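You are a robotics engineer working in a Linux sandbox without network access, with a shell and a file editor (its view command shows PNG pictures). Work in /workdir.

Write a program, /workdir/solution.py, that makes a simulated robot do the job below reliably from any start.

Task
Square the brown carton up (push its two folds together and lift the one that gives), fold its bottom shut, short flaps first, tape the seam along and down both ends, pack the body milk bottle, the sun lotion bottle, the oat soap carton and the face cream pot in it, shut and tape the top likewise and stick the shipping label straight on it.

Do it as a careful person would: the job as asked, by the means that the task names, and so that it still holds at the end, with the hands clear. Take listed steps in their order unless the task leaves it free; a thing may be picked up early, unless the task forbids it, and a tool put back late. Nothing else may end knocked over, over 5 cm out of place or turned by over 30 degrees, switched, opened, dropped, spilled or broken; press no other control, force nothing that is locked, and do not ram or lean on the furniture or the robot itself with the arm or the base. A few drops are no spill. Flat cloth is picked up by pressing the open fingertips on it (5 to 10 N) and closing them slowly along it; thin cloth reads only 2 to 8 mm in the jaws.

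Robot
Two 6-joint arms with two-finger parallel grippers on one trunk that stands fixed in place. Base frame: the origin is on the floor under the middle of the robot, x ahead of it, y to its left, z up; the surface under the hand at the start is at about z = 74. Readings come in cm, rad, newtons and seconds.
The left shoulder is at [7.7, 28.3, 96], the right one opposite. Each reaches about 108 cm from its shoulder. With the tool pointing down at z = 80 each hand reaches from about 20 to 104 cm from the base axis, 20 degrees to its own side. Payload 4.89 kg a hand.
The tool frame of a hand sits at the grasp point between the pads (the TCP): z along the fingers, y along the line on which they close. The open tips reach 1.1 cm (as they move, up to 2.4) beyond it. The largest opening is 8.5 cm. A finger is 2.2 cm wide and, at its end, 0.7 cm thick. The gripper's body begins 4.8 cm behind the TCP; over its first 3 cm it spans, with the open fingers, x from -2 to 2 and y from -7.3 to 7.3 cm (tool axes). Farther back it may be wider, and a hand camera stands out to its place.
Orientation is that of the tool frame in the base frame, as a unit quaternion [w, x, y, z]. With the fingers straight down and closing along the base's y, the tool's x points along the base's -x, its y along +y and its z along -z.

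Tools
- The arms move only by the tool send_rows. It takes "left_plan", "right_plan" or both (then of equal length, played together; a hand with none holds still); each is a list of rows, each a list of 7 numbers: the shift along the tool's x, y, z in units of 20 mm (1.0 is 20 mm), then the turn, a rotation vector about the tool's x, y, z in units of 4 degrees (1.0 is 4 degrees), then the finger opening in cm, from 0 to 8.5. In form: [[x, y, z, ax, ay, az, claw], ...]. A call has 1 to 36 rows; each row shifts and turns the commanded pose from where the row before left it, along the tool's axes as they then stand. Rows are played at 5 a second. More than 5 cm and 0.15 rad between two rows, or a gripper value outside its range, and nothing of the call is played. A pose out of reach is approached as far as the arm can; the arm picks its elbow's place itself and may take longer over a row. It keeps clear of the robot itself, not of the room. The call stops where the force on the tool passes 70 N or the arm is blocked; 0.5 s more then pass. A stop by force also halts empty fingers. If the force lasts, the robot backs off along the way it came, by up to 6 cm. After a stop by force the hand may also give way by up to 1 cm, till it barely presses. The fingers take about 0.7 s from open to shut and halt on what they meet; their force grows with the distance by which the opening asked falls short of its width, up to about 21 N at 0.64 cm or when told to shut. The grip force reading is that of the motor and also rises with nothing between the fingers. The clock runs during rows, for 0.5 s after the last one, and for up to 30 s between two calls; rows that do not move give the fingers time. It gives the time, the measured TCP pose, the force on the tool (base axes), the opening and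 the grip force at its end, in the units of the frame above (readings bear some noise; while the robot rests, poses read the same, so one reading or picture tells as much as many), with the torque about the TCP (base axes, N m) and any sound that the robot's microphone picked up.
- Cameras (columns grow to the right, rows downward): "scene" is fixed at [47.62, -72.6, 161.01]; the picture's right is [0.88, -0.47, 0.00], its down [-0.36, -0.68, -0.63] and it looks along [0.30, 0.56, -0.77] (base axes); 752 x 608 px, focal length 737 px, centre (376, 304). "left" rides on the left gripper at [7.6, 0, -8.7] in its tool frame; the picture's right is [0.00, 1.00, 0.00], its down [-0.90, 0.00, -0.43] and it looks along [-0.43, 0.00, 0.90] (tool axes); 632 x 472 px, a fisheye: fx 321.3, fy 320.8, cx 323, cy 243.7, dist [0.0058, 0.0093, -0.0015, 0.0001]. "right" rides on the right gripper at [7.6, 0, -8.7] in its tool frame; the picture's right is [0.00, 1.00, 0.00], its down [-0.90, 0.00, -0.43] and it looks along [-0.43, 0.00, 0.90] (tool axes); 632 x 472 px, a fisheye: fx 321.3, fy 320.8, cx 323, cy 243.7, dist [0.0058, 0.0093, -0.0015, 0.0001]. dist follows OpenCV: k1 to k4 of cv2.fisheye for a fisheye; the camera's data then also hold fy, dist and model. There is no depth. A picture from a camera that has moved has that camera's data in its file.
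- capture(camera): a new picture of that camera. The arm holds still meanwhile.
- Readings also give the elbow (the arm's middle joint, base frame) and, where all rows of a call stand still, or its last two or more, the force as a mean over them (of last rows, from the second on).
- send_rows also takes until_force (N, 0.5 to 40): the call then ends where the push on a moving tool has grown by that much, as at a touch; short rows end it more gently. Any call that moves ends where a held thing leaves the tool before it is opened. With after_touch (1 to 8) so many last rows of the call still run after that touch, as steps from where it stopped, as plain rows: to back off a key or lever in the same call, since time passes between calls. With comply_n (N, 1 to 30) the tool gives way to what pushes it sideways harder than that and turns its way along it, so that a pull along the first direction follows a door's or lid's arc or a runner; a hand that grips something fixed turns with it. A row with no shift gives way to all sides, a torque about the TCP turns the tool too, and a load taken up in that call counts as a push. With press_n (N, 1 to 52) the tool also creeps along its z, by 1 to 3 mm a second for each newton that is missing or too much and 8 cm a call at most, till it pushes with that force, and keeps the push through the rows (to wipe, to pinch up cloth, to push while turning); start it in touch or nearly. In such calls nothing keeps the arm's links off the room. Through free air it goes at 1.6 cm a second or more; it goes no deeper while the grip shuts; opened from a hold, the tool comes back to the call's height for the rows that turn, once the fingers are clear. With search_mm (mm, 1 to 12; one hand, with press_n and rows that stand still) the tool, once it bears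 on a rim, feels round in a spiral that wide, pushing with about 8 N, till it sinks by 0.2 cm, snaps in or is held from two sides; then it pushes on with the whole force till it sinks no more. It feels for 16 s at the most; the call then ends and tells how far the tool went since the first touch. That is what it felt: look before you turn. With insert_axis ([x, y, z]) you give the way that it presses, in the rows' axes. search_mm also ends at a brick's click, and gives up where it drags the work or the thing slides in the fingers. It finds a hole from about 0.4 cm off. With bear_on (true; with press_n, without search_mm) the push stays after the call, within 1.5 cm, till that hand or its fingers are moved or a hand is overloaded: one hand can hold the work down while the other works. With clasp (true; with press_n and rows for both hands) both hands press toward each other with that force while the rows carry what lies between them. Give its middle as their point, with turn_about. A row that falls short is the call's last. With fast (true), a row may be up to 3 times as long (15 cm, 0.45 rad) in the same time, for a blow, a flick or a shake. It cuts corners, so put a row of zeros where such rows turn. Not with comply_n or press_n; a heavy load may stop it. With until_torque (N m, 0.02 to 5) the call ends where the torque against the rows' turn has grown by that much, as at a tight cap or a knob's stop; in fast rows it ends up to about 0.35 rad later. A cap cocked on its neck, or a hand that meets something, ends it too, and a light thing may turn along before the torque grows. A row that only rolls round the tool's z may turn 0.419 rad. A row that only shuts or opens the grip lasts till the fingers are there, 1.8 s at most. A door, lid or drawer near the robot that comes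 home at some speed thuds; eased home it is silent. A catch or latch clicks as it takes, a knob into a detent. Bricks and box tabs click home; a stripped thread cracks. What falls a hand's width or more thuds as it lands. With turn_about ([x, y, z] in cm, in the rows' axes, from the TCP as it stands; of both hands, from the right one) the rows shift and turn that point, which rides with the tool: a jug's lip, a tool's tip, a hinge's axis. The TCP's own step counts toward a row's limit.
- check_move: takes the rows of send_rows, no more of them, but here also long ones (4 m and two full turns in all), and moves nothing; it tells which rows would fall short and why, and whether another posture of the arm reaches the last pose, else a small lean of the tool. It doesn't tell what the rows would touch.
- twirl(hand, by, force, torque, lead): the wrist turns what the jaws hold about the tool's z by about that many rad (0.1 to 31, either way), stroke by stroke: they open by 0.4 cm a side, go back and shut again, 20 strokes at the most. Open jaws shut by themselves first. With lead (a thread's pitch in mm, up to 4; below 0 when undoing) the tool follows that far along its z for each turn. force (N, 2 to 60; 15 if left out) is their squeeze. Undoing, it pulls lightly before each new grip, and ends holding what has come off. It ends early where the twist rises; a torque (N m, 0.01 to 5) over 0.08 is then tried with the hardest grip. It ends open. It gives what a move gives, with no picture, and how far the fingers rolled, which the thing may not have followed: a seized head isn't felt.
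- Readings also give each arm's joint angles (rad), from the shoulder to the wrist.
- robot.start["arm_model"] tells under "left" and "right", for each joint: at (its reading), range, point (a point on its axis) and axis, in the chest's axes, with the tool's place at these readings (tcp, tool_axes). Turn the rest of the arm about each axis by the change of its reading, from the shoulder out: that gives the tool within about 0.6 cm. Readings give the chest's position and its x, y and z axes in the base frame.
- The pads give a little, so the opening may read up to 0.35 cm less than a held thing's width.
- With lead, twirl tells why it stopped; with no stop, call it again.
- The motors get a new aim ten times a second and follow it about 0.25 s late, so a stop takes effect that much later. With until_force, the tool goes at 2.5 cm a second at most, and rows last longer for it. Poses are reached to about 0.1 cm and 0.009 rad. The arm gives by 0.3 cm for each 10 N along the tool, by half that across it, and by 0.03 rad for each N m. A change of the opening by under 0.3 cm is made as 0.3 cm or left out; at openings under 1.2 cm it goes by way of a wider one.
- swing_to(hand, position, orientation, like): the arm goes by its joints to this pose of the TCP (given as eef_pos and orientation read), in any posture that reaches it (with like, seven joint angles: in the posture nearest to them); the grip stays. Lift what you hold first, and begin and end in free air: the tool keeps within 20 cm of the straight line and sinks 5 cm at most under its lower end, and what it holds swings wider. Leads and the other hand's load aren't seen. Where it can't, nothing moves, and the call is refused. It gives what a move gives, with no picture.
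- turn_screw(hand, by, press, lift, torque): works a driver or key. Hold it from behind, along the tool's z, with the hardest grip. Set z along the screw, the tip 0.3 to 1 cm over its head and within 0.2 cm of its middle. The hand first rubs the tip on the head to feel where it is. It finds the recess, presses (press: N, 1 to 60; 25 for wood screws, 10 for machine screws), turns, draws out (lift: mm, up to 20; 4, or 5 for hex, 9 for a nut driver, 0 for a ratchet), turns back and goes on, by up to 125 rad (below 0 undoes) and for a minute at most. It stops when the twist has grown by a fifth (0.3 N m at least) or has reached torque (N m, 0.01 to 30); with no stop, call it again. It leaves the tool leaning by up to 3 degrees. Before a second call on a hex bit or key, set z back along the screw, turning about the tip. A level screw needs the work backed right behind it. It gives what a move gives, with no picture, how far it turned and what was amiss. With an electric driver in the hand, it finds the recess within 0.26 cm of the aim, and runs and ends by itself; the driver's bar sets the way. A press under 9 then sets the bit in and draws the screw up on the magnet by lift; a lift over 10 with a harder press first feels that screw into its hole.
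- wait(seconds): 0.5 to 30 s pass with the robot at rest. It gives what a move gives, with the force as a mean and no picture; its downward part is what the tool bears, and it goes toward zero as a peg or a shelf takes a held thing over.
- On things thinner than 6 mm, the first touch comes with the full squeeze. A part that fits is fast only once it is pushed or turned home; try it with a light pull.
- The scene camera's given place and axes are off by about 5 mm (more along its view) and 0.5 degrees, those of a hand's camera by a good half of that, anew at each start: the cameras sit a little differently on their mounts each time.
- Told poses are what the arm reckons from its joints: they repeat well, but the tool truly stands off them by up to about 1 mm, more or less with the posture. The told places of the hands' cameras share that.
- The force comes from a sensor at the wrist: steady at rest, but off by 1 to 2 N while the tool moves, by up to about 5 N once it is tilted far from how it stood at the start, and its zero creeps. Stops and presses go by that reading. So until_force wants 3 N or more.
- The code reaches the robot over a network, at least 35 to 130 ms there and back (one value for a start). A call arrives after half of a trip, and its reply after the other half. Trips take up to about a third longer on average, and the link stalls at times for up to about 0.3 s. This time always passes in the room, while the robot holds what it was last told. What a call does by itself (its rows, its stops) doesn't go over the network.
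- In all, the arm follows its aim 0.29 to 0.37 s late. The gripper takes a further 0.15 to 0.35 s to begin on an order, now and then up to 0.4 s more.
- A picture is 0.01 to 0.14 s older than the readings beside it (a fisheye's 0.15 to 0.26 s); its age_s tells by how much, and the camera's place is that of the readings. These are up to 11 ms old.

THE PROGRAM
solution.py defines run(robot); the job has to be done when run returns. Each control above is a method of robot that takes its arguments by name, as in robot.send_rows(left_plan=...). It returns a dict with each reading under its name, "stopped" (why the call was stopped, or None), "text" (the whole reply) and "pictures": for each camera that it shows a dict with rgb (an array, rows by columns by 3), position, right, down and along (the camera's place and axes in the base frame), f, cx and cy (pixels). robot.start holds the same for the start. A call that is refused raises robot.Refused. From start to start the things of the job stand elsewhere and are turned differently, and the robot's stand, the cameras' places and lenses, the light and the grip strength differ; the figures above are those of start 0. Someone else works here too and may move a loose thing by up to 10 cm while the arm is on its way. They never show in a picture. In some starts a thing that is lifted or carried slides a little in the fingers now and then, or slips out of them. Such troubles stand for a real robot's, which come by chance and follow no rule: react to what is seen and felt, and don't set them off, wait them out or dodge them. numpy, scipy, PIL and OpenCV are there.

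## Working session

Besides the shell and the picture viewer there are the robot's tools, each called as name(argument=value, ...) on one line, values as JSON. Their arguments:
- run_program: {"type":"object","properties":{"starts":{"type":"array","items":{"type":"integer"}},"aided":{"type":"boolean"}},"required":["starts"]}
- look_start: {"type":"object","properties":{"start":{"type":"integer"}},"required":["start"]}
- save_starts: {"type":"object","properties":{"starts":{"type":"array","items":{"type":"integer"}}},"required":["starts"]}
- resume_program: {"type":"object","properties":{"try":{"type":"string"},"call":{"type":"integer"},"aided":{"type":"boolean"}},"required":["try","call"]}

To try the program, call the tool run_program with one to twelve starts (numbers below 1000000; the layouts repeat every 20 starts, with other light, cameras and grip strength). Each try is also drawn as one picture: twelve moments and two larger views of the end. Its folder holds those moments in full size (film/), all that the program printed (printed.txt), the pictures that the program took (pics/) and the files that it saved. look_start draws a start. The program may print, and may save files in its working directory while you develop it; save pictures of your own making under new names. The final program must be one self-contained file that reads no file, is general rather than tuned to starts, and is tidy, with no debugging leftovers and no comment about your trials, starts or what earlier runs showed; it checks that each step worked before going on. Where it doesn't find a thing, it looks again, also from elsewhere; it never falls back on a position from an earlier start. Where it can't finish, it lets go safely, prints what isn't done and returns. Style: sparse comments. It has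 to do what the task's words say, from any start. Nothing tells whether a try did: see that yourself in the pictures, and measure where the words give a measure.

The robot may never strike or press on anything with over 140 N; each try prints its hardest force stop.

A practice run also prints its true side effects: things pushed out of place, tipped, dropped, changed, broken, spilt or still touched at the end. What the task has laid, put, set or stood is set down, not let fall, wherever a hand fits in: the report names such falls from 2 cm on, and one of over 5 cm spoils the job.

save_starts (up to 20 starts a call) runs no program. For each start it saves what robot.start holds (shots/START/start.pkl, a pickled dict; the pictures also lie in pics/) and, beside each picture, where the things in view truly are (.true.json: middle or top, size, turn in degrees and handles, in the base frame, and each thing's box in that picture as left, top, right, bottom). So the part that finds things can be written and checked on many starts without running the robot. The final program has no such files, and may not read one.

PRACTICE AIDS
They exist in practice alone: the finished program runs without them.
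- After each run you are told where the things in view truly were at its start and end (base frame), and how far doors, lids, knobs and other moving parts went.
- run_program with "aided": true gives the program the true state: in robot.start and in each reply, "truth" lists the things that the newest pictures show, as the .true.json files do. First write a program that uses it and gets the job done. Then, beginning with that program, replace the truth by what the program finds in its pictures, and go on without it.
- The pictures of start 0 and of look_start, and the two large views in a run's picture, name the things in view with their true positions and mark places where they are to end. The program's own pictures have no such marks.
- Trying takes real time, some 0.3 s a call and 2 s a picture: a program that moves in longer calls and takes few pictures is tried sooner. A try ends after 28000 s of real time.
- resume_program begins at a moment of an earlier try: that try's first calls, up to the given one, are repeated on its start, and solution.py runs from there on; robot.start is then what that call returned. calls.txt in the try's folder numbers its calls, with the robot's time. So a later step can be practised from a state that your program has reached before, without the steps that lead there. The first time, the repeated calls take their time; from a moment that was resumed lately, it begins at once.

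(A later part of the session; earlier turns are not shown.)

run_program(starts=[270,271,272,273,274,275,276,277,278,279])

```text
start 270: the program ran to its end; ended at 480 s after 240 calls; force stops 0; side effects: none; picture: runs/070_start270/film.png
truly, at the start (base frame, cm): brown carton middle [74.5, 9.0, 74.2], turned -75.0 degrees; body milk bottle middle [87.5, 38.8, 75.7], turned -98.0 degrees; brown carton inside top [70.2, 7.8, 81.8], turned -75.0 degrees; sun lotion bottle middle [86.3, 30.5, 75.7], turned -98.0 degrees; oat soap carton middle [73.6, 40.9, 75.9], turned -98.0 degrees; face cream pot middle [72.4, 32.6, 76.4], turned -98.0 degrees; shipping label middle [77.4, -46.7, 81.5], turned -119.0 degrees; brown carton back bottom flap middle [69.9, -7.8, 75.1], turned to 0.0 degrees (shut 90.0, open 0.0); brown carton front bottom flap middle [66.0, 6.6, 74.2], turned to 0.0 degrees (shut 90.0, open 0.0); brown carton left bottom flap middle [65.4, 10.1, 74.8], turned to 0.0 degrees (shut 90.0, open 0.0); brown carton back wall middle [78.5, -5.5, 75.1], turned to 178.0 degrees (shut 90.0, open 0.0); brown carton left wall middle [73.6, 12.4, 74.8], turned to 2.0 degrees (shut 90.0, open 0.0); brown carton back top flap middle [87.0, -3.1, 75.1], turned to 0.0 degrees (shut 90.0, open 0.0); red tape gun middle [77.5, -30.4, 76.9], turned 0.0 degrees
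truly, at the end (base frame, cm): brown carton middle [67.8, -7.4, 79.2], turned 160.0 degrees; body milk bottle middle [87.5, 38.8, 75.7], turned -98.0 degrees; brown carton inside top [70.5, -0.2, 74.8], turned 160.0 degrees; sun lotion bottle middle [86.3, 30.5, 75.7], turned -98.0 degrees; oat soap carton middle [73.6, 40.9, 75.9], turned -98.0 degrees; face cream pot middle [72.4, 32.6, 76.4], turned -98.0 degrees; shipping label middle [77.4, -46.7, 81.5], turned -119.0 degrees; brown carton front top flap middle [66.7, -10.5, 86.2], turned to -60.7 degrees (shut 90.0, open 0.0); brown carton back top flap middle [73.6, 10.4, 86.2], turned to -60.6 degrees (shut 90.0, open 0.0); brown carton right top flap middle [59.7, 3.7, 87.7], turned to 0.1 degrees (shut 90.0, open 0.0); brown carton left top flap middle [80.7, -3.9, 87.7], turned to 0.0 degrees (shut 90.0, open 0.0); brown carton back wall middle [72.5, 7.3, 79.2], turned to 92.5 degrees (shut 90.0, open 0.0); brown carton right wall middle [59.7, 3.8, 79.2], turned to 87.5 degrees (shut 90.0, open 0.0); brown carton left wall middle [80.7, -3.9, 79.2], turned to 87.5 degrees (shut 90.0, open 0.0)
truly, parts that move: brown carton back bottom flap turns from 90 (shut) to 0 (open) degrees: 0 at the start, 0 to 90.4 on the way, 90.1 at the end; brown carton front bottom flap turns from 90 (shut) to 0 (open) degrees: 0 at the start, 0 to 90.3 on the way, 90.1 at the end; brown carton left bottom flap turns from 90 (shut) to 0 (open) degrees: 0 at the start, -0.3 to 148.1 on the way, 89.8 at the end; brown carton back wall turns from 90 (shut) to 0 (open) degrees: 178 at the start, 45 to 178 on the way, 92.5 at the end; brown carton left wall turns from 90 (shut) to 0 (open) degrees: 2 at the start, 2 to 135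 on the way, 87.5 at the end; brown carton back top flap turns from 90 (shut) to 0 (open) degrees: 0 at the start, -105.2 to 2.4 on the way, -60.6 at the end; brown carton left top flap turns from 90 (shut) to 0 (open) degrees: 0 at the start, 0 to 0 on the way, 0 at the end; brown carton front top flap turns from 90 (shut) to 0 (open) degrees: 0 at the start, -105.4 to 2.1 on the way, -60.7 at the end
Trying again: the carton doesn't stand as it should
Trying again: the carton doesn't stand as it should
Trying again: the carton doesn't stand as it should
Trying again: the carton doesn't stand as it should
Could not spread the top flaps: the carton doesn't stand as it should.
Not done: spread the top flaps; pack the body milk bottle; pack the sun lotion bottle; pack the oat soap carton; pack the face cream pot; fold the top's short flaps; fold the top's long flaps; tape the top; put the tape gun back; lay the label on; press the label down; take the hands away.

start 271: the program ran to its end; ended at 888 s after 420 calls; force stops 0; side effects: none; picture: runs/070_start271/film.png
truly, at the start (base frame, cm): brown carton middle [64.4, 2.9, 74.2], turned -17.0 degrees; body milk bottle middle [72.9, 33.1, 75.7], turned 118.0 degrees; brown carton inside top [63.1, -1.4, 81.8], turned -17.0 degrees; sun lotion bottle middle [68.9, 40.6, 75.7], turned 118.0 degrees; oat soap carton middle [85.3, 39.7, 75.9], turned 118.0 degrees; face cream pot middle [81.3, 47.2, 76.4], turned 118.0 degrees; shipping label middle [64.6, -43.8, 81.5], turned -111.0 degrees; brown carton left bottom flap middle [58.6, -4.2, 74.8], turned to 0.0 degrees (shut 90.0, open 0.0); brown carton front bottom flap middle [61.8, -5.6, 74.2], turned to 0.0 degrees (shut 90.0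, open 0.0); brown carton left wall middle [61.0, 3.9, 74.8], turned to 2.0 degrees (shut 90.0, open 0.0); brown carton back bottom flap middle [76.2, -9.9, 75.1], turned to 0.0 degrees (shut 90.0, open 0.0); yellow kit tray middle [76.7, 39.9, 74.9], turned 118.0 degrees; red tape gun middle [75.4, -24.7, 76.9], turned 21.0 degrees; brown carton right bottom flap middle [79.7, -10.5, 74.4], turned to -0.0 degrees (shut 90.0, open 0.0); brown carton left top flap middle [63.4, 12.1, 74.8], turned to 0.0 degrees (shut 90.0, open 0.0); brown carton back wall middle [78.7, -1.4, 75.1], turned to 178.0 degrees (shut 90.0, open 0.0)
truly, at the end (base frame, cm): brown carton middle [60.1, -7.5, 79.2], turned 161.0 degrees; shipping label middle [61.6, -3.2, 84.5], turned -109.0 degrees; brown carton left top flap middle [69.3, -2.8, 83.9], turned to 90.0 degrees (shut 90.0, open 0.0); brown carton back top flap middle [63.3, 3.6, 84.3], turned to 90.3 degrees (shut 90.0, open 0.0); brown carton front top flap middle [61.4, -3.9, 84.3], turned to 90.3 degrees (shut 90.0, open 0.0); red tape gun middle [75.5, -24.9, 76.9], turned 20.0 degrees; brown carton back wall middle [64.6, 7.2, 79.2], turned to 92.5 degrees (shut 90.0, open 0.0); brown carton right top flap middle [55.5, 2.4, 83.9], turned to 90.0 degrees (shut 90.0, open 0.0); brown carton left wall middle [72.9, -3.9, 79.2], turned to 87.5 degrees (shut 90.0, open 0.0)
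truly, parts that move: brown carton left bottom flap turns from 90 (shut) to 0 (open) degrees: 0 at the start, -0.2 to 151.7 on the way, 89.7 at the end; brown carton front bottom flap turns from 90 (shut) to 0 (open) degrees: 0 at the start, 0 to 90.4 on the way, 90 at the end; brown carton left wall turns from 90 (shut) to 0 (open) degrees: 2 at the start, 2 to 135 on the way, 87.5 at the end; brown carton back bottom flap turns from 90 (shut) to 0 (open) degrees: 0 at the start, 0 to 90.4 on the way, 90 at the end; brown carton right bottom flap turns from 90 (shut) to 0 (open) degrees: -0 at the start, -0.2 to 149.7 on the way, 89.7 at the end; brown carton left top flap turns from 90 (shut) to 0 (open) degrees: 0 at the start, 0 to 147.7 on the way, 90 at the end; brown carton back wall turns from 90 (shut) to 0 (open) degrees: 178 at the start, 45 to 178 on the way, 92.5 at the end; brown carton front top flap turns from 90 (shut) to 0 (open) degrees: 0 at the start, -106 to 90.3 on the way, 90.3 at the end
The carton is packed, taped and labelled.

start 272: the program ran to its end; ended at 904 s after 413 calls; force stops 0; side effects: none; picture: runs/070_start272/film.png
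truly, at the start (base frame, cm): brown carton middle [68.0, 2.2, 74.2], turned -66.0 degrees; body milk bottle middle [74.5, 43.0, 75.7], turned 27.0 degrees; brown carton inside top [63.9, 0.4, 81.8], turned -66.0 degrees; sun lotion bottle middle [82.0, 46.8, 75.7], turned 27.0 degrees; oat soap carton middle [80.9, 30.5, 75.9], turned 27.0 degrees; face cream pot middle [88.4, 34.3, 76.4], turned 27.0 degrees; shipping label middle [69.8, -46.6, 81.5], turned -110.0 degrees; brown carton back bottom flap middle [66.0, -15.1, 75.1], turned to 0.0 degrees (shut 90.0, open 0.0); brown carton front bottom flap middle [59.9, -1.4, 74.2], turned to 0.0 degrees (shut 90.0, open 0.0); brown carton left bottom flap middle [58.8, 2.0, 74.8], turned to 0.0 degrees (shut 90.0, open 0.0); brown carton right bottom flap middle [67.8, -18.1, 74.4], turned to -0.0 degrees (shut 90.0, open 0.0); brown carton back wall middle [74.1, -11.5, 75.1], turned to 178.0 degrees (shut 90.0, open 0.0); brown carton left wall middle [66.6, 5.4, 74.8], turned to 2.0 degrees (shut 90.0, open 0.0); brown carton right wall middle [75.5, -14.7, 74.4], turned to 2.0 degrees (shut 90.0, open 0.0); brown carton back top flap middle [82.2, -7.9, 75.1], turned to 0.0 degrees (shut 90.0, open 0.0); brown carton front top flap middle [76.1, 5.8, 74.2], turned to 0.0 degrees (shut 90.0, open 0.0)
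truly, at the end (base frame, cm): brown carton middle [61.9, -7.4, 79.2], turned 159.0 degrees; shipping label middle [63.8, -2.9, 84.5], turned -110.0 degrees; brown carton back top flap middle [65.5, 3.6, 84.3], turned to 90.3 degrees (shut 90.0, open 0.0); brown carton left top flap middle [71.2, -2.9, 83.9], turned to 90.0 degrees (shut 90.0, open 0.0); brown carton front top flap middle [63.3, -3.8, 84.3], turned to 90.3 degrees (shut 90.0, open 0.0); brown carton right top flap middle [57.6, 2.7, 83.9], turned to 90.0 degrees (shut 90.0, open 0.0); brown carton back wall middle [66.8, 7.2, 79.2], turned to 92.5 degrees (shut 90.0, open 0.0); red tape gun middle [79.8, -27.8, 76.9], turned 0.0 degrees; brown carton left wall middle [74.8, -4.1, 79.2], turned to 87.5 degrees (shut 90.0, open 0.0)
truly, parts that move: brown carton back bottom flap turns from 90 (shut) to 0 (open) degrees: 0 at the start, 0 to 90.3 on the way, 90 at the end; brown carton front bottom flap turns from 90 (shut) to 0 (open) degrees: 0 at the start, 0 to 90.4 on the way, 90 at the end; brown carton left bottom flap turns from 90 (shut) to 0 (open) degrees: 0 at the start, -0.1 to 152.6 on the way, 89.7 at the end; brown carton right bottom flap turns from 90 (shut) to 0 (open) degrees: -0 at the start, -0.3 to 150.5 on the way, 89.7 at the end; brown carton back wall turns from 90 (shut) to 0 (open) degrees: 178 at the start, 45 to 178 on the way, 92.5 at the end; brown carton left wall turns from 90 (shut) to 0 (open) degrees: 2 at the start, 2 to 135 on the way, 87.5 at the end; brown carton right wall turns from 90 (shut) to 0 (open) degrees: 2 at the start, 2 to 135 on the way, 87.5 at the end; brown carton back top flap turns from 90 (shut) to 0 (open) degrees: 0 at the start, -104.3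 to 90.3 on the way, 90.3 at the end
The carton is packed, taped and labelled.

start 273: the program ran to its end; ended at 844 s after 419 calls; force stops 0; side effects: none; picture: runs/070_start273/film.png
truly, at the start (base frame, cm): brown carton middle [70.2, 7.3, 74.2], turned -111.0 degrees; body milk bottle middle [71.8, 36.1, 75.7], turned -152.0 degrees; brown carton inside top [66.0, 8.9, 81.8], turned -111.0 degrees; sun lotion bottle middle [64.4, 32.2, 75.7], turned -152.0 degrees; oat soap carton middle [65.2, 48.5, 75.9], turned -152.0 degrees; face cream pot middle [57.8, 44.6, 76.4], turned -152.0 degrees; shipping label middle [66.9, -48.3, 81.5], turned -92.0 degrees; brown carton back bottom flap middle [56.6, -3.6, 75.1], turned to 0.0 degrees (shut 90.0, open 0.0); brown carton right bottom flap middle [55.7, -7.0, 74.4], turned to -0.0 degrees (shut 90.0, open 0.0); brown carton back wall middle [64.9, -6.7, 75.1], turned to 178.0 degrees (shut 90.0, open 0.0); brown carton right wall middle [63.7, -10.0, 74.4], turned to 2.0 degrees (shut 90.0, open 0.0); yellow kit tray middle [65.0, 39.9, 74.9], turned -152.0 degrees; brown carton front bottom flap middle [61.9, 10.5, 74.2], turned to 0.0 degrees (shut 90.0, open 0.0); brown carton back top flap middle [73.2, -9.8, 75.1], turned to 0.0 degrees (shut 90.0, open 0.0); brown carton right top flap middle [71.6, -13.0, 74.4], turned to -0.0 degrees (shut 90.0, open 0.0); brown carton left bottom flap middle [63.5, 13.6, 74.8], turned to 0.0 degrees (shut 90.0, open 0.0)
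truly, at the end (base frame, cm): brown carton middle [59.4, -7.7, 79.2], turned 159.0 degrees; shipping label middle [61.0, -3.6, 84.5], turned -112.0 degrees; brown carton left top flap middle [68.6, -3.1, 83.9], turned to 90.0 degrees (shut 90.0, open 0.0); brown carton back top flap middle [62.8, 3.3, 84.3], turned to 90.3 degrees (shut 90.0, open 0.0); brown carton front top flap middle [60.7, -4.1, 84.3], turned to 90.3 degrees (shut 90.0, open 0.0); red tape gun middle [65.8, -30.7, 76.9], turned -5.0 degrees; brown carton back wall middle [64.1, 6.9, 79.2], turned to 92.5 degrees (shut 90.0, open 0.0); brown carton left wall middle [72.2, -4.3, 79.2], turned to 87.5 degrees (shut 90.0, open 0.0); brown carton right top flap middle [54.9, 2.3, 83.9], turned to 90.0 degrees (shut 90.0, open 0.0)
truly, parts that move: brown carton back bottom flap turns from 90 (shut) to 0 (open) degrees: 0 at the start, 0 to 90.3 on the way, 90 at the end; brown carton right bottom flap turns from 90 (shut) to 0 (open) degrees: -0 at the start, -0.1 to 149.2 on the way, 89.7 at the end; brown carton back wall turns from 90 (shut) to 0 (open) degrees: 178 at the start, 45 to 178 on the way, 92.5 at the end; brown carton right wall turns from 90 (shut) to 0 (open) degrees: 2 at the start, 2 to 135 on the way, 87.5 at the end; brown carton front bottom flap turns from 90 (shut) to 0 (open) degrees: 0 at the start, 0 to 90.3 on the way, 90 at the end; brown carton back top flap turns from 90 (shut) to 0 (open) degrees: 0 at the start, -104.6 to 90.3 on the way, 90.3 at the end; brown carton right top flap turns from 90 (shut) to 0 (open) degrees: -0 at the start, -0 to 147.6 on the way, 90 at the end; brown carton left bottom flap turns from 90 (shut) to 0 (open) degrees: 0 at the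 start, 0 to 147.9 on the way, 89.7 at the end
The carton is packed, taped and labelled.

start 274: the program ran to its end; ended at 874 s after 415 calls; force stops 0; side effects: none; picture: runs/070_start274/film.png
truly, at the start (base frame, cm): body milk bottle middle [64.3, 30.5, 75.7], turned 81.0 degrees; brown carton inside top [59.0, 6.4, 81.8], turned -127.0 degrees; sun lotion bottle middle [65.6, 38.8, 75.7], turned 81.0 degrees; oat soap carton middle [78.2, 28.3, 75.9], turned 81.0 degrees; face cream pot middle [79.5, 36.6, 76.4], turned 81.0 degrees; shipping label middle [63.9, -44.1, 81.5], turned -127.0 degrees; brown carton back wall middle [53.6, -8.3, 75.1], turned to 178.0 degrees (shut 90.0, open 0.0); brown carton back top flap middle [60.8, -13.6, 75.1], turned to 0.0 degrees (shut 90.0, open 0.0); brown carton back bottom flap middle [46.5, -3.1, 75.1], turned to 0.0 degrees (shut 90.0, open 0.0); red tape gun middle [65.0, -27.3, 76.9], turned -9.0 degrees; brown carton front top flap middle [69.7, -1.6, 74.2], turned to 0.0 degrees (shut 90.0, open 0.0); brown carton left wall middle [64.7, 6.5, 74.8], turned to 2.0 degrees (shut 90.0, open 0.0); brown carton left top flap middle [71.5, 1.5, 74.8], turned to 0.0 degrees (shut 90.0, open 0.0); brown carton front bottom flap middle [55.4, 9.0, 74.2], turned to 0.0 degrees (shut 90.0, open 0.0); brown carton left bottom flap middle [57.8, 11.6, 74.8], turned to 0.0 degrees (shut 90.0, open 0.0); yellow kit tray middle [71.4, 33.6, 74.9], turned 81.0 degrees
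truly, at the end (base frame, cm): brown carton middle [57.4, -6.7, 79.2], turned 160.0 degrees; shipping label middle [59.1, -2.5, 84.5], turned -110.0 degrees; brown carton back top flap middle [60.9, 4.3, 84.3], turned to 90.3 degrees (shut 90.0, open 0.0); brown carton left top flap middle [66.7, -2.1, 83.9], turned to 90.0 degrees (shut 90.0, open 0.0); brown carton front top flap middle [58.7, -3.1, 84.3], turned to 90.3 degrees (shut 90.0, open 0.0); red tape gun middle [65.4, -26.9, 76.9], turned -8.0 degrees; brown carton back wall middle [62.2, 7.9, 79.2], turned to 92.2 degrees (shut 90.0, open 0.0); brown carton right top flap middle [53.0, 3.3, 83.9], turned to 90.0 degrees (shut 90.0, open 0.0); brown carton left wall middle [70.3, -3.3, 79.2], turned to 87.8 degrees (shut 90.0, open 0.0)
truly, parts that move: brown carton back wall turns from 90 (shut) to 0 (open) degrees: 178 at the start, 45 to 178 on the way, 92.2 at the end; brown carton back top flap turns from 90 (shut) to 0 (open) degrees: 0 at the start, -107.1 to 90.3 on the way, 90.3 at the end; brown carton back bottom flap turns from 90 (shut) to 0 (open) degrees: 0 at the start, 0 to 90.3 on the way, 90 at the end; brown carton front top flap turns from 90 (shut) to 0 (open) degrees: 0 at the start, -105.6 to 90.3 on the way, 90.3 at the end; brown carton left wall turns from 90 (shut) to 0 (open) degrees: 2 at the start, 2 to 135 on the way, 87.8 at the end; brown carton left top flap turns from 90 (shut) to 0 (open) degrees: 0 at the start, 0 to 146.6 on the way, 90 at the end; brown carton front bottom flap turns from 90 (shut) to 0 (open) degrees: 0 at the start, 0 to 90.3 on the way, 90 at the end; brown carton left bottom flap turns from 90 (shut) to 0 (open) degrees: 0 at the start,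 -0.2 to 149.1 on the way, 89.7 at the end
The carton is packed, taped and labelled.

start 275: the program ran to its end; ended at 874 s after 414 calls; force stops 0; side effects: none; picture: runs/070_start275/film.png
truly, at the start (base frame, cm): brown carton middle [68.7, 20.7, 74.2], turned -86.0 degrees; body milk bottle middle [74.7, 42.4, 75.7], turned -179.0 degrees; brown carton inside top [64.3, 20.4, 81.8], turned -86.0 degrees; sun lotion bottle middle [66.3, 42.2, 75.7], turned -179.0 degrees; oat soap carton middle [74.5, 56.4, 75.9], turned -179.0 degrees; face cream pot middle [66.1, 56.3, 76.4], turned -179.0 degrees; shipping label middle [61.3, -32.3, 81.5], turned -108.0 degrees; brown carton back bottom flap middle [60.8, 5.1, 75.1], turned to 0.0 degrees (shut 90.0, open 0.0); brown carton back wall middle [69.7, 5.7, 75.1], turned to 178.0 degrees (shut 90.0, open 0.0); brown carton front bottom flap middle [59.9, 20.1, 74.2], turned to 0.0 degrees (shut 90.0, open 0.0); red tape gun middle [74.5, -11.4, 76.9], turned -7.0 degrees; brown carton left bottom flap middle [60.0, 23.6, 74.8], turned to 0.0 degrees (shut 90.0, open 0.0); brown carton back top flap middle [78.6, 6.3, 75.1], turned to 0.0 degrees (shut 90.0, open 0.0); yellow kit tray middle [70.4, 48.8, 74.9], turned -179.0 degrees; brown carton left wall middle [68.5, 24.2, 74.8], turned to 2.0 degrees (shut 90.0, open 0.0); brown carton front top flap middle [77.6, 21.2, 74.2], turned to 0.0 degrees (shut 90.0, open 0.0)
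truly, at the end (base frame, cm): brown carton middle [57.4, 0.3, 79.2], turned 159.0 degrees; shipping label middle [59.1, 4.5, 84.5], turned -107.0 degrees; brown carton back top flap middle [61.0, 11.3, 84.3], turned to 90.3 degrees (shut 90.0, open 0.0); brown carton left top flap middle [66.7, 4.8, 83.9], turned to 90.0 degrees (shut 90.0, open 0.0); brown carton front top flap middle [58.8, 3.9, 84.3], turned to 90.3 degrees (shut 90.0, open 0.0); brown carton back wall middle [62.4, 14.8, 79.2], turned to 92.5 degrees (shut 90.0, open 0.0); brown carton right top flap middle [53.1, 10.4, 83.9], turned to 90.2 degrees (shut 90.0, open 0.0); brown carton left wall middle [70.3, 3.5, 79.2], turned to 87.5 degrees (shut 90.0, open 0.0); label feeder middle [63.6, -33.1, 77.7], turned -108.0 degrees; red tape gun middle [74.7, -11.2, 76.9], turned -6.0 degrees
truly, parts that move: brown carton back bottom flap turns from 90 (shut) to 0 (open) degrees: 0 at the start, 0 to 90.3 on the way, 90 at the end; brown carton back wall turns from 90 (shut) to 0 (open) degrees: 178 at the start, 45 to 178 on the way, 92.5 at the end; brown carton front bottom flap turns from 90 (shut) to 0 (open) degrees: 0 at the start, 0 to 90.4 on the way, 90 at the end; brown carton left bottom flap turns from 90 (shut) to 0 (open) degrees: 0 at the start, -0.1 to 151.1 on the way, 89.7 at the end; brown carton back top flap turns from 90 (shut) to 0 (open) degrees: 0 at the start, -105.9 to 90.3 on the way, 90.3 at the end; brown carton left wall turns from 90 (shut) to 0 (open) degrees: 2 at the start, 2 to 135 on the way, 87.5 at the end; brown carton front top flap turns from 90 (shut) to 0 (open) degrees: 0 at the start, -104.9 to 90.3 on the way, 90.3 at the end; brown carton left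 top flap turns from 90 (shut) to 0 (open) degrees: 0 at the start, 0 to 146.6 on the way, 90 at the end
The carton is packed, taped and labelled.

start 276: the program ran to its end; ended at 968 s after 452 calls; force stops 0; side effects: none; picture: runs/070_start276/film.png
truly, at the start (base frame, cm): brown carton middle [58.9, 8.6, 74.2], turned -12.0 degrees; body milk bottle middle [50.2, 44.4, 75.7], turned -1.0 degrees; brown carton inside top [57.9, 4.2, 81.8], turned -12.0 degrees; sun lotion bottle middle [58.6, 44.3, 75.7], turned -1.0 degrees; oat soap carton middle [49.9, 30.4, 75.9], turned -1.0 degrees; face cream pot middle [58.3, 30.2, 76.4], turned -1.0 degrees; shipping label middle [56.8, -47.2, 81.5], turned -120.0 degrees; brown carton back bottom flap middle [71.6, -3.3, 75.1], turned to 0.0 degrees (shut 90.0, open 0.0); brown carton front bottom flap middle [57.0, -0.1, 74.2], turned to 0.0 degrees (shut 90.0, open 0.0); red tape gun middle [67.2, -24.4, 76.9], turned -22.0 degrees; yellow kit tray middle [54.3, 37.8, 74.9], turned -1.0 degrees; brown carton right bottom flap middle [75.1, -3.7, 74.4], turned to -0.0 degrees (shut 90.0, open 0.0); brown carton left bottom flap middle [53.6, 1.0, 74.8], turned to 0.0 degrees (shut 90.0, open 0.0); brown carton back wall middle [73.5, 5.4, 75.1], turned to 178.0 degrees (shut 90.0, open 0.0); brown carton left wall middle [55.4, 9.3, 74.8], turned to 2.0 degrees (shut 90.0, open 0.0); brown carton back top flap middle [75.4, 14.1, 75.1], turned to 0.0 degrees (shut 90.0, open 0.0)
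truly, at the end (base frame, cm): brown carton middle [57.3, -7.1, 79.2], turned 160.0 degrees; shipping label middle [59.1, -2.9, 84.5], turned -111.0 degrees; brown carton back top flap middle [60.8, 3.9, 84.3], turned to 90.2 degrees (shut 90.0, open 0.0); brown carton left top flap middle [66.6, -2.5, 83.9], turned to 89.9 degrees (shut 90.0, open 0.0); brown carton front top flap middle [58.7, -3.5, 84.3], turned to 90.2 degrees (shut 90.0, open 0.0); red tape gun middle [66.6, -23.8, 76.9], turned -21.0 degrees; brown carton back wall middle [62.1, 7.5, 79.2], turned to 92.4 degrees (shut 90.0, open 0.0); brown carton right top flap middle [52.9, 2.9, 83.9], turned to 89.9 degrees (shut 90.0, open 0.0); brown carton left wall middle [70.2, -3.7, 79.2], turned to 87.6 degrees (shut 90.0, open 0.0)
truly, parts that move: brown carton back bottom flap turns from 90 (shut) to 0 (open) degrees: 0 at the start, -0.6 to 90.4 on the way, 90 at the end; brown carton front bottom flap turns from 90 (shut) to 0 (open) degrees: 0 at the start, 0 to 90.4 on the way, 90 at the end; brown carton right bottom flap turns from 90 (shut) to 0 (open) degrees: -0 at the start, -0.3 to 150.6 on the way, 89.7 at the end; brown carton left bottom flap turns from 90 (shut) to 0 (open) degrees: 0 at the start, -0.1 to 151 on the way, 89.7 at the end; brown carton back wall turns from 90 (shut) to 0 (open) degrees: 178 at the start, 45.2 to 178 on the way, 92.4 at the end; brown carton left wall turns from 90 (shut) to 0 (open) degrees: 2 at the start, 2 to 134.8 on the way, 87.6 at the end; brown carton back top flap turns from 90 (shut) to 0 (open) degrees: 0 at the start, -105.8 to 90.3 on the way, 90.2 at the end; brown carton front top flap turns from 90 (shut) to 0 (open) degrees: 0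 at the start, -106.3 to 90.3 on the way, 90.2 at the end
Trying again: the thing slipped out of the fingers
The carton is packed, taped and labelled.

start 277: the program ran to its end; ended at 880 s after 429 calls; force stops 0; side effects: none; picture: runs/070_start277/film.png
truly, at the start (base frame, cm): brown carton middle [66.0, 16.7, 74.2], turned 9.0 degrees; body milk bottle middle [86.6, 52.1, 75.7], turned -89.0 degrees; brown carton inside top [66.7, 12.3, 81.8], turned 9.0 degrees; sun lotion bottle middle [86.7, 43.7, 75.7], turned -89.0 degrees; oat soap carton middle [72.6, 52.0, 75.9], turned -89.0 degrees; face cream pot middle [72.7, 43.6, 76.4], turned -89.0 degrees; shipping label middle [65.8, -34.5, 81.5], turned -102.0 degrees; brown carton left bottom flap middle [63.8, 7.8, 74.8], turned to 0.0 degrees (shut 90.0, open 0.0); brown carton front bottom flap middle [67.4, 8.0, 74.2], turned to 0.0 degrees (shut 90.0, open 0.0); red tape gun middle [72.0, -15.5, 76.9], turned -5.0 degrees; brown carton left top flap middle [61.2, 24.6, 74.8], turned to 0.0 degrees (shut 90.0, open 0.0); brown carton left wall middle [62.5, 16.2, 74.8], turned to 2.0 degrees (shut 90.0, open 0.0); brown carton front top flap middle [64.7, 25.5, 74.2], turned to 0.0 degrees (shut 90.0, open 0.0); brown carton back bottom flap middle [82.2, 10.2, 75.1], turned to 0.0 degrees (shut 90.0, open 0.0); yellow kit tray middle [80.1, 47.9, 74.9], turned -89.0 degrees; brown carton back top flap middle [79.5, 27.8, 75.1], turned to 0.0 degrees (shut 90.0, open 0.0)
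truly, at the end (base frame, cm): brown carton middle [57.4, -3.6, 79.2], turned 160.0 degrees; shipping label middle [58.9, 0.7, 84.5], turned -110.0 degrees; brown carton back top flap middle [60.8, 7.4, 84.3], turned to 90.3 degrees (shut 90.0, open 0.0); brown carton left top flap middle [66.7, 1.0, 83.9], turned to 90.0 degrees (shut 90.0, open 0.0); brown carton back wall middle [62.2, 11.0, 79.2], turned to 92.6 degrees (shut 90.0, open 0.0); red tape gun middle [72.6, -15.4, 76.9], turned -7.0 degrees; brown carton right top flap middle [52.9, 6.4, 83.9], turned to 90.0 degrees (shut 90.0, open 0.0); brown carton front top flap middle [58.8, 0.0, 84.3], turned to 90.3 degrees (shut 90.0, open 0.0); label feeder middle [68.2, -35.0, 77.7], turned -102.0 degrees; brown carton left wall middle [70.3, -0.2, 79.2], turned to 87.4 degrees (shut 90.0, open 0.0)
truly, parts that move: brown carton left bottom flap turns from 90 (shut) to 0 (open) degrees: 0 at the start, -0.2 to 149.8 on the way, 89.7 at the end; brown carton front bottom flap turns from 90 (shut) to 0 (open) degrees: 0 at the start, 0 to 90.3 on the way, 90 at the end; brown carton left top flap turns from 90 (shut) to 0 (open) degrees: 0 at the start, 0 to 147.6 on the way, 90 at the end; brown carton left wall turns from 90 (shut) to 0 (open) degrees: 2 at the start, 2 to 135 on the way, 87.4 at the end; brown carton front top flap turns from 90 (shut) to 0 (open) degrees: 0 at the start, -105 to 90.3 on the way, 90.3 at the end; brown carton back bottom flap turns from 90 (shut) to 0 (open) degrees: 0 at the start, 0 to 90.4 on the way, 90 at the end; brown carton back top flap turns from 90 (shut) to 0 (open) degrees: 0 at the start, -106.6 to 90.3 on the way, 90.3 at the end; brown carton back wall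 turns from 90 (shut) to 0 (open) degrees: 178 at the start, 45 to 178 on the way, 92.6 at the end
The carton is packed, taped and labelled.

start 278: the program ran to its end; ended at 865 s after 411 calls; force stops 0; side effects: none; picture: runs/070_start278/film.png
truly, at the start (base frame, cm): brown carton middle [54.8, 6.2, 74.2], turned -90.0 degrees; body milk bottle middle [53.1, 27.9, 75.7], turned 111.0 degrees; brown carton inside top [50.3, 6.2, 81.8], turned -90.0 degrees; sun lotion bottle middle [50.1, 35.7, 75.7], turned 111.0 degrees; oat soap carton middle [66.2, 32.9, 75.9], turned 111.0 degrees; face cream pot middle [63.2, 40.7, 76.4], turned 111.0 degrees; shipping label middle [56.3, -44.0, 81.5], turned -90.0 degrees; brown carton back top flap middle [63.7, -8.8, 75.1], turned to 0.0 degrees (shut 90.0, open 0.0); brown carton back wall middle [54.8, -8.8, 75.1], turned to 178.0 degrees (shut 90.0, open 0.0); red tape gun middle [56.8, -29.4, 76.9], turned 0.0 degrees; brown carton back bottom flap middle [45.9, -8.8, 75.1], turned to 0.0 degrees (shut 90.0, open 0.0); brown carton front top flap middle [63.7, 6.2, 74.2], turned to 0.0 degrees (shut 90.0, open 0.0); yellow kit tray middle [57.7, 34.1, 74.9], turned 111.0 degrees; brown carton left top flap middle [63.3, 9.7, 74.8], turned to 0.0 degrees (shut 90.0, open 0.0); brown carton left wall middle [54.8, 9.7, 74.8], turned to 2.0 degrees (shut 90.0, open 0.0); brown carton front bottom flap middle [45.9, 6.2, 74.2], turned to 0.0 degrees (shut 90.0, open 0.0)
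truly, at the end (base frame, cm): brown carton middle [57.6, -6.8, 79.2], turned 159.0 degrees; shipping label middle [59.4, -2.4, 84.5], turned -111.0 degrees; brown carton back top flap middle [61.2, 4.2, 84.3], turned to 90.3 degrees (shut 90.0, open 0.0); brown carton left top flap middle [66.9, -2.3, 83.9], turned to 90.0 degrees (shut 90.0, open 0.0); brown carton front top flap middle [59.0, -3.2, 84.3], turned to 90.3 degrees (shut 90.0, open 0.0); brown carton right top flap middle [53.3, 3.3, 83.9], turned to 90.0 degrees (shut 90.0, open 0.0); brown carton back wall middle [62.6, 7.8, 79.2], turned to 92.5 degrees (shut 90.0, open 0.0); red tape gun middle [56.7, -29.1, 76.9], turned 1.0 degrees; brown carton left wall middle [70.5, -3.5, 79.2], turned to 87.5 degrees (shut 90.0, open 0.0)
truly, parts that move: brown carton back top flap turns from 90 (shut) to 0 (open) degrees: 0 at the start, -105.7 to 90.3 on the way, 90.3 at the end; brown carton back wall turns from 90 (shut) to 0 (open) degrees: 178 at the start, 45 to 178 on the way, 92.5 at the end; brown carton back bottom flap turns from 90 (shut) to 0 (open) degrees: 0 at the start, 0 to 90.3 on the way, 90 at the end; brown carton front top flap turns from 90 (shut) to 0 (open) degrees: 0 at the start, -106.1 to 90.3 on the way, 90.3 at the end; brown carton left top flap turns from 90 (shut) to 0 (open) degrees: 0 at the start, 0 to 146.1 on the way, 90 at the end; brown carton left wall turns from 90 (shut) to 0 (open) degrees: 2 at the start, 2 to 135 on the way, 87.5 at the end; brown carton front bottom flap turns from 90 (shut) to 0 (open) degrees: 0 at the start, 0 to 90.3 on the way, 90 at the end; brown carton left bottom flap turns from 90 (shut) to 0 (open) degrees: 0 at the start, 0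 to 148.5 on the way, 89.7 at the end
The carton is packed, taped and labelled.

start 279: the program ran to its end; ended at 845 s after 413 calls; force stops 0; side effects: none; picture: runs/070_start279/film.png
truly, at the start (base frame, cm): brown carton middle [54.8, 6.2, 74.2], turned -90.0 degrees; body milk bottle middle [60.8, 31.9, 75.7], turned 95.0 degrees; brown carton inside top [50.3, 6.2, 81.8], turned -90.0 degrees; sun lotion bottle middle [60.1, 40.3, 75.7], turned 95.0 degrees; oat soap carton middle [74.8, 33.2, 75.9], turned 95.0 degrees; face cream pot middle [74.1, 41.6, 76.4], turned 95.0 degrees; shipping label middle [56.3, -44.0, 81.5], turned -90.0 degrees; brown carton back wall middle [54.8, -8.8, 75.1], turned to 178.0 degrees (shut 90.0, open 0.0); brown carton back top flap middle [63.7, -8.8, 75.1], turned to 0.0 degrees (shut 90.0, open 0.0); red tape gun middle [56.8, -29.5, 76.9], turned 0.0 degrees; brown carton back bottom flap middle [45.9, -8.8, 75.1], turned to 0.0 degrees (shut 90.0, open 0.0); yellow kit tray middle [67.0, 36.7, 74.9], turned 95.0 degrees; brown carton front top flap middle [63.7, 6.2, 74.2], turned to 0.0 degrees (shut 90.0, open 0.0); brown carton left wall middle [54.8, 9.7, 74.8], turned to 2.0 degrees (shut 90.0, open 0.0); brown carton left top flap middle [63.3, 9.7, 74.8], turned to 0.0 degrees (shut 90.0, open 0.0); brown carton front bottom flap middle [45.9, 6.2, 74.2], turned to 0.0 degrees (shut 90.0, open 0.0)
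truly, at the end (base frame, cm): brown carton middle [57.4, -6.6, 79.2], turned 158.0 degrees; shipping label middle [59.5, -2.2, 84.5], turned -112.0 degrees; brown carton back top flap middle [61.2, 4.3, 84.3], turned to 90.3 degrees (shut 90.0, open 0.0); brown carton left top flap middle [66.8, -2.3, 83.9], turned to 90.0 degrees (shut 90.0, open 0.0); brown carton front top flap middle [58.8, -3.1, 84.3], turned to 90.2 degrees (shut 90.0, open 0.0); brown carton right top flap middle [53.2, 3.5, 83.9], turned to 90.0 degrees (shut 90.0, open 0.0); brown carton back wall middle [62.6, 7.8, 79.2], turned to 92.2 degrees (shut 90.0, open 0.0); red tape gun middle [56.7, -29.3, 76.9], turned 1.0 degrees; brown carton left wall middle [70.4, -3.6, 79.2], turned to 87.8 degrees (shut 90.0, open 0.0)
truly, parts that move: brown carton back wall turns from 90 (shut) to 0 (open) degrees: 178 at the start, 45 to 178 on the way, 92.2 at the end; brown carton back top flap turns from 90 (shut) to 0 (open) degrees: 0 at the start, -105.3 to 90.3 on the way, 90.3 at the end; brown carton back bottom flap turns from 90 (shut) to 0 (open) degrees: 0 at the start, 0 to 90.4 on the way, 90 at the end; brown carton front top flap turns from 90 (shut) to 0 (open) degrees: 0 at the start, -106.2 to 90.3 on the way, 90.2 at the end; brown carton left wall turns from 90 (shut) to 0 (open) degrees: 2 at the start, 2 to 135 on the way, 87.8 at the end; brown carton left top flap turns from 90 (shut) to 0 (open) degrees: 0 at the start, 0 to 145.9 on the way, 90 at the end; brown carton front bottom flap turns from 90 (shut) to 0 (open) degrees: 0 at the start, 0 to 90.3 on the way, 90 at the end; brown carton left bottom flap turns from 90 (shut) to 0 (open) degrees: 0 at the start, 0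 to 149.8 on the way, 89.7 at the end
The carton is packed, taped and labelled.
```

```bash
cd /workdir && ls runs/070_start270 runs/070_start270/pics | tail -40; tail -40 runs/070_start270/calls.txt | cut -c1-200; grep -n "stand as it should" src/*.py
```

```text
220_left.json
220_left.png
221_right.json
221_right.png
224_left.json
224_left.png
225_right.json
225_right.png
233_left.json
233_left.png
234_right.json
234_right.png
237_left.json
237_left.png
238_right.json
238_right.png
245_left.json
245_left.png
246_right.json
246_right.png
250_left.json
250_left.png
251_right.json
251_right.png
258_left.json
258_left.png
259_right.json
259_right.png
262_left.json
262_left.png
263_right.json
263_right.png
270_left.json
270_left.png
271_right.json
271_right.png
275_left.json
275_left.png
276_right.json
276_right.png
201 440.1 s send_rows
202 441.3 s send_rows
203 442.5 s send_rows
204 443.7 s send_rows
205 445.9 s send_rows
206 447.0 s wait
207 447.1 s capture
208 447.1 s capture
209 449.7 s send_rows
210 450.7 s wait
211 450.8 s capture
212 450.9 s capture
213 452.5 s send_rows
214 453.7 s send_rows
215 454.9 s send_rows
216 456.1 s send_rows
217 458.1 s send_rows
218 459.2 s wait
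219 459.3 s capture
220 459.4 s capture
221 461.7 s send_rows
222 462.8 s wait
223 462.9 s capture
224 463.0 s capture
225 464.6 s send_rows
226 465.8 s send_rows
227 467.0 s send_rows
228 468.2 s send_rows
229 470.2 s send_rows
230 471.3 s wait
231 471.4 s capture
232 471.5 s capture
233 473.9 s send_rows
234 475.0 s wait
235 475.1 s capture
236 475.1 s capture
237 476.7 s send_rows
238 477.9 s send_rows
239 479.1 s send_rows
240 480.3 s send_rows
src/e_job.py:152:        raise Failed("the carton doesn't stand as it should")
```

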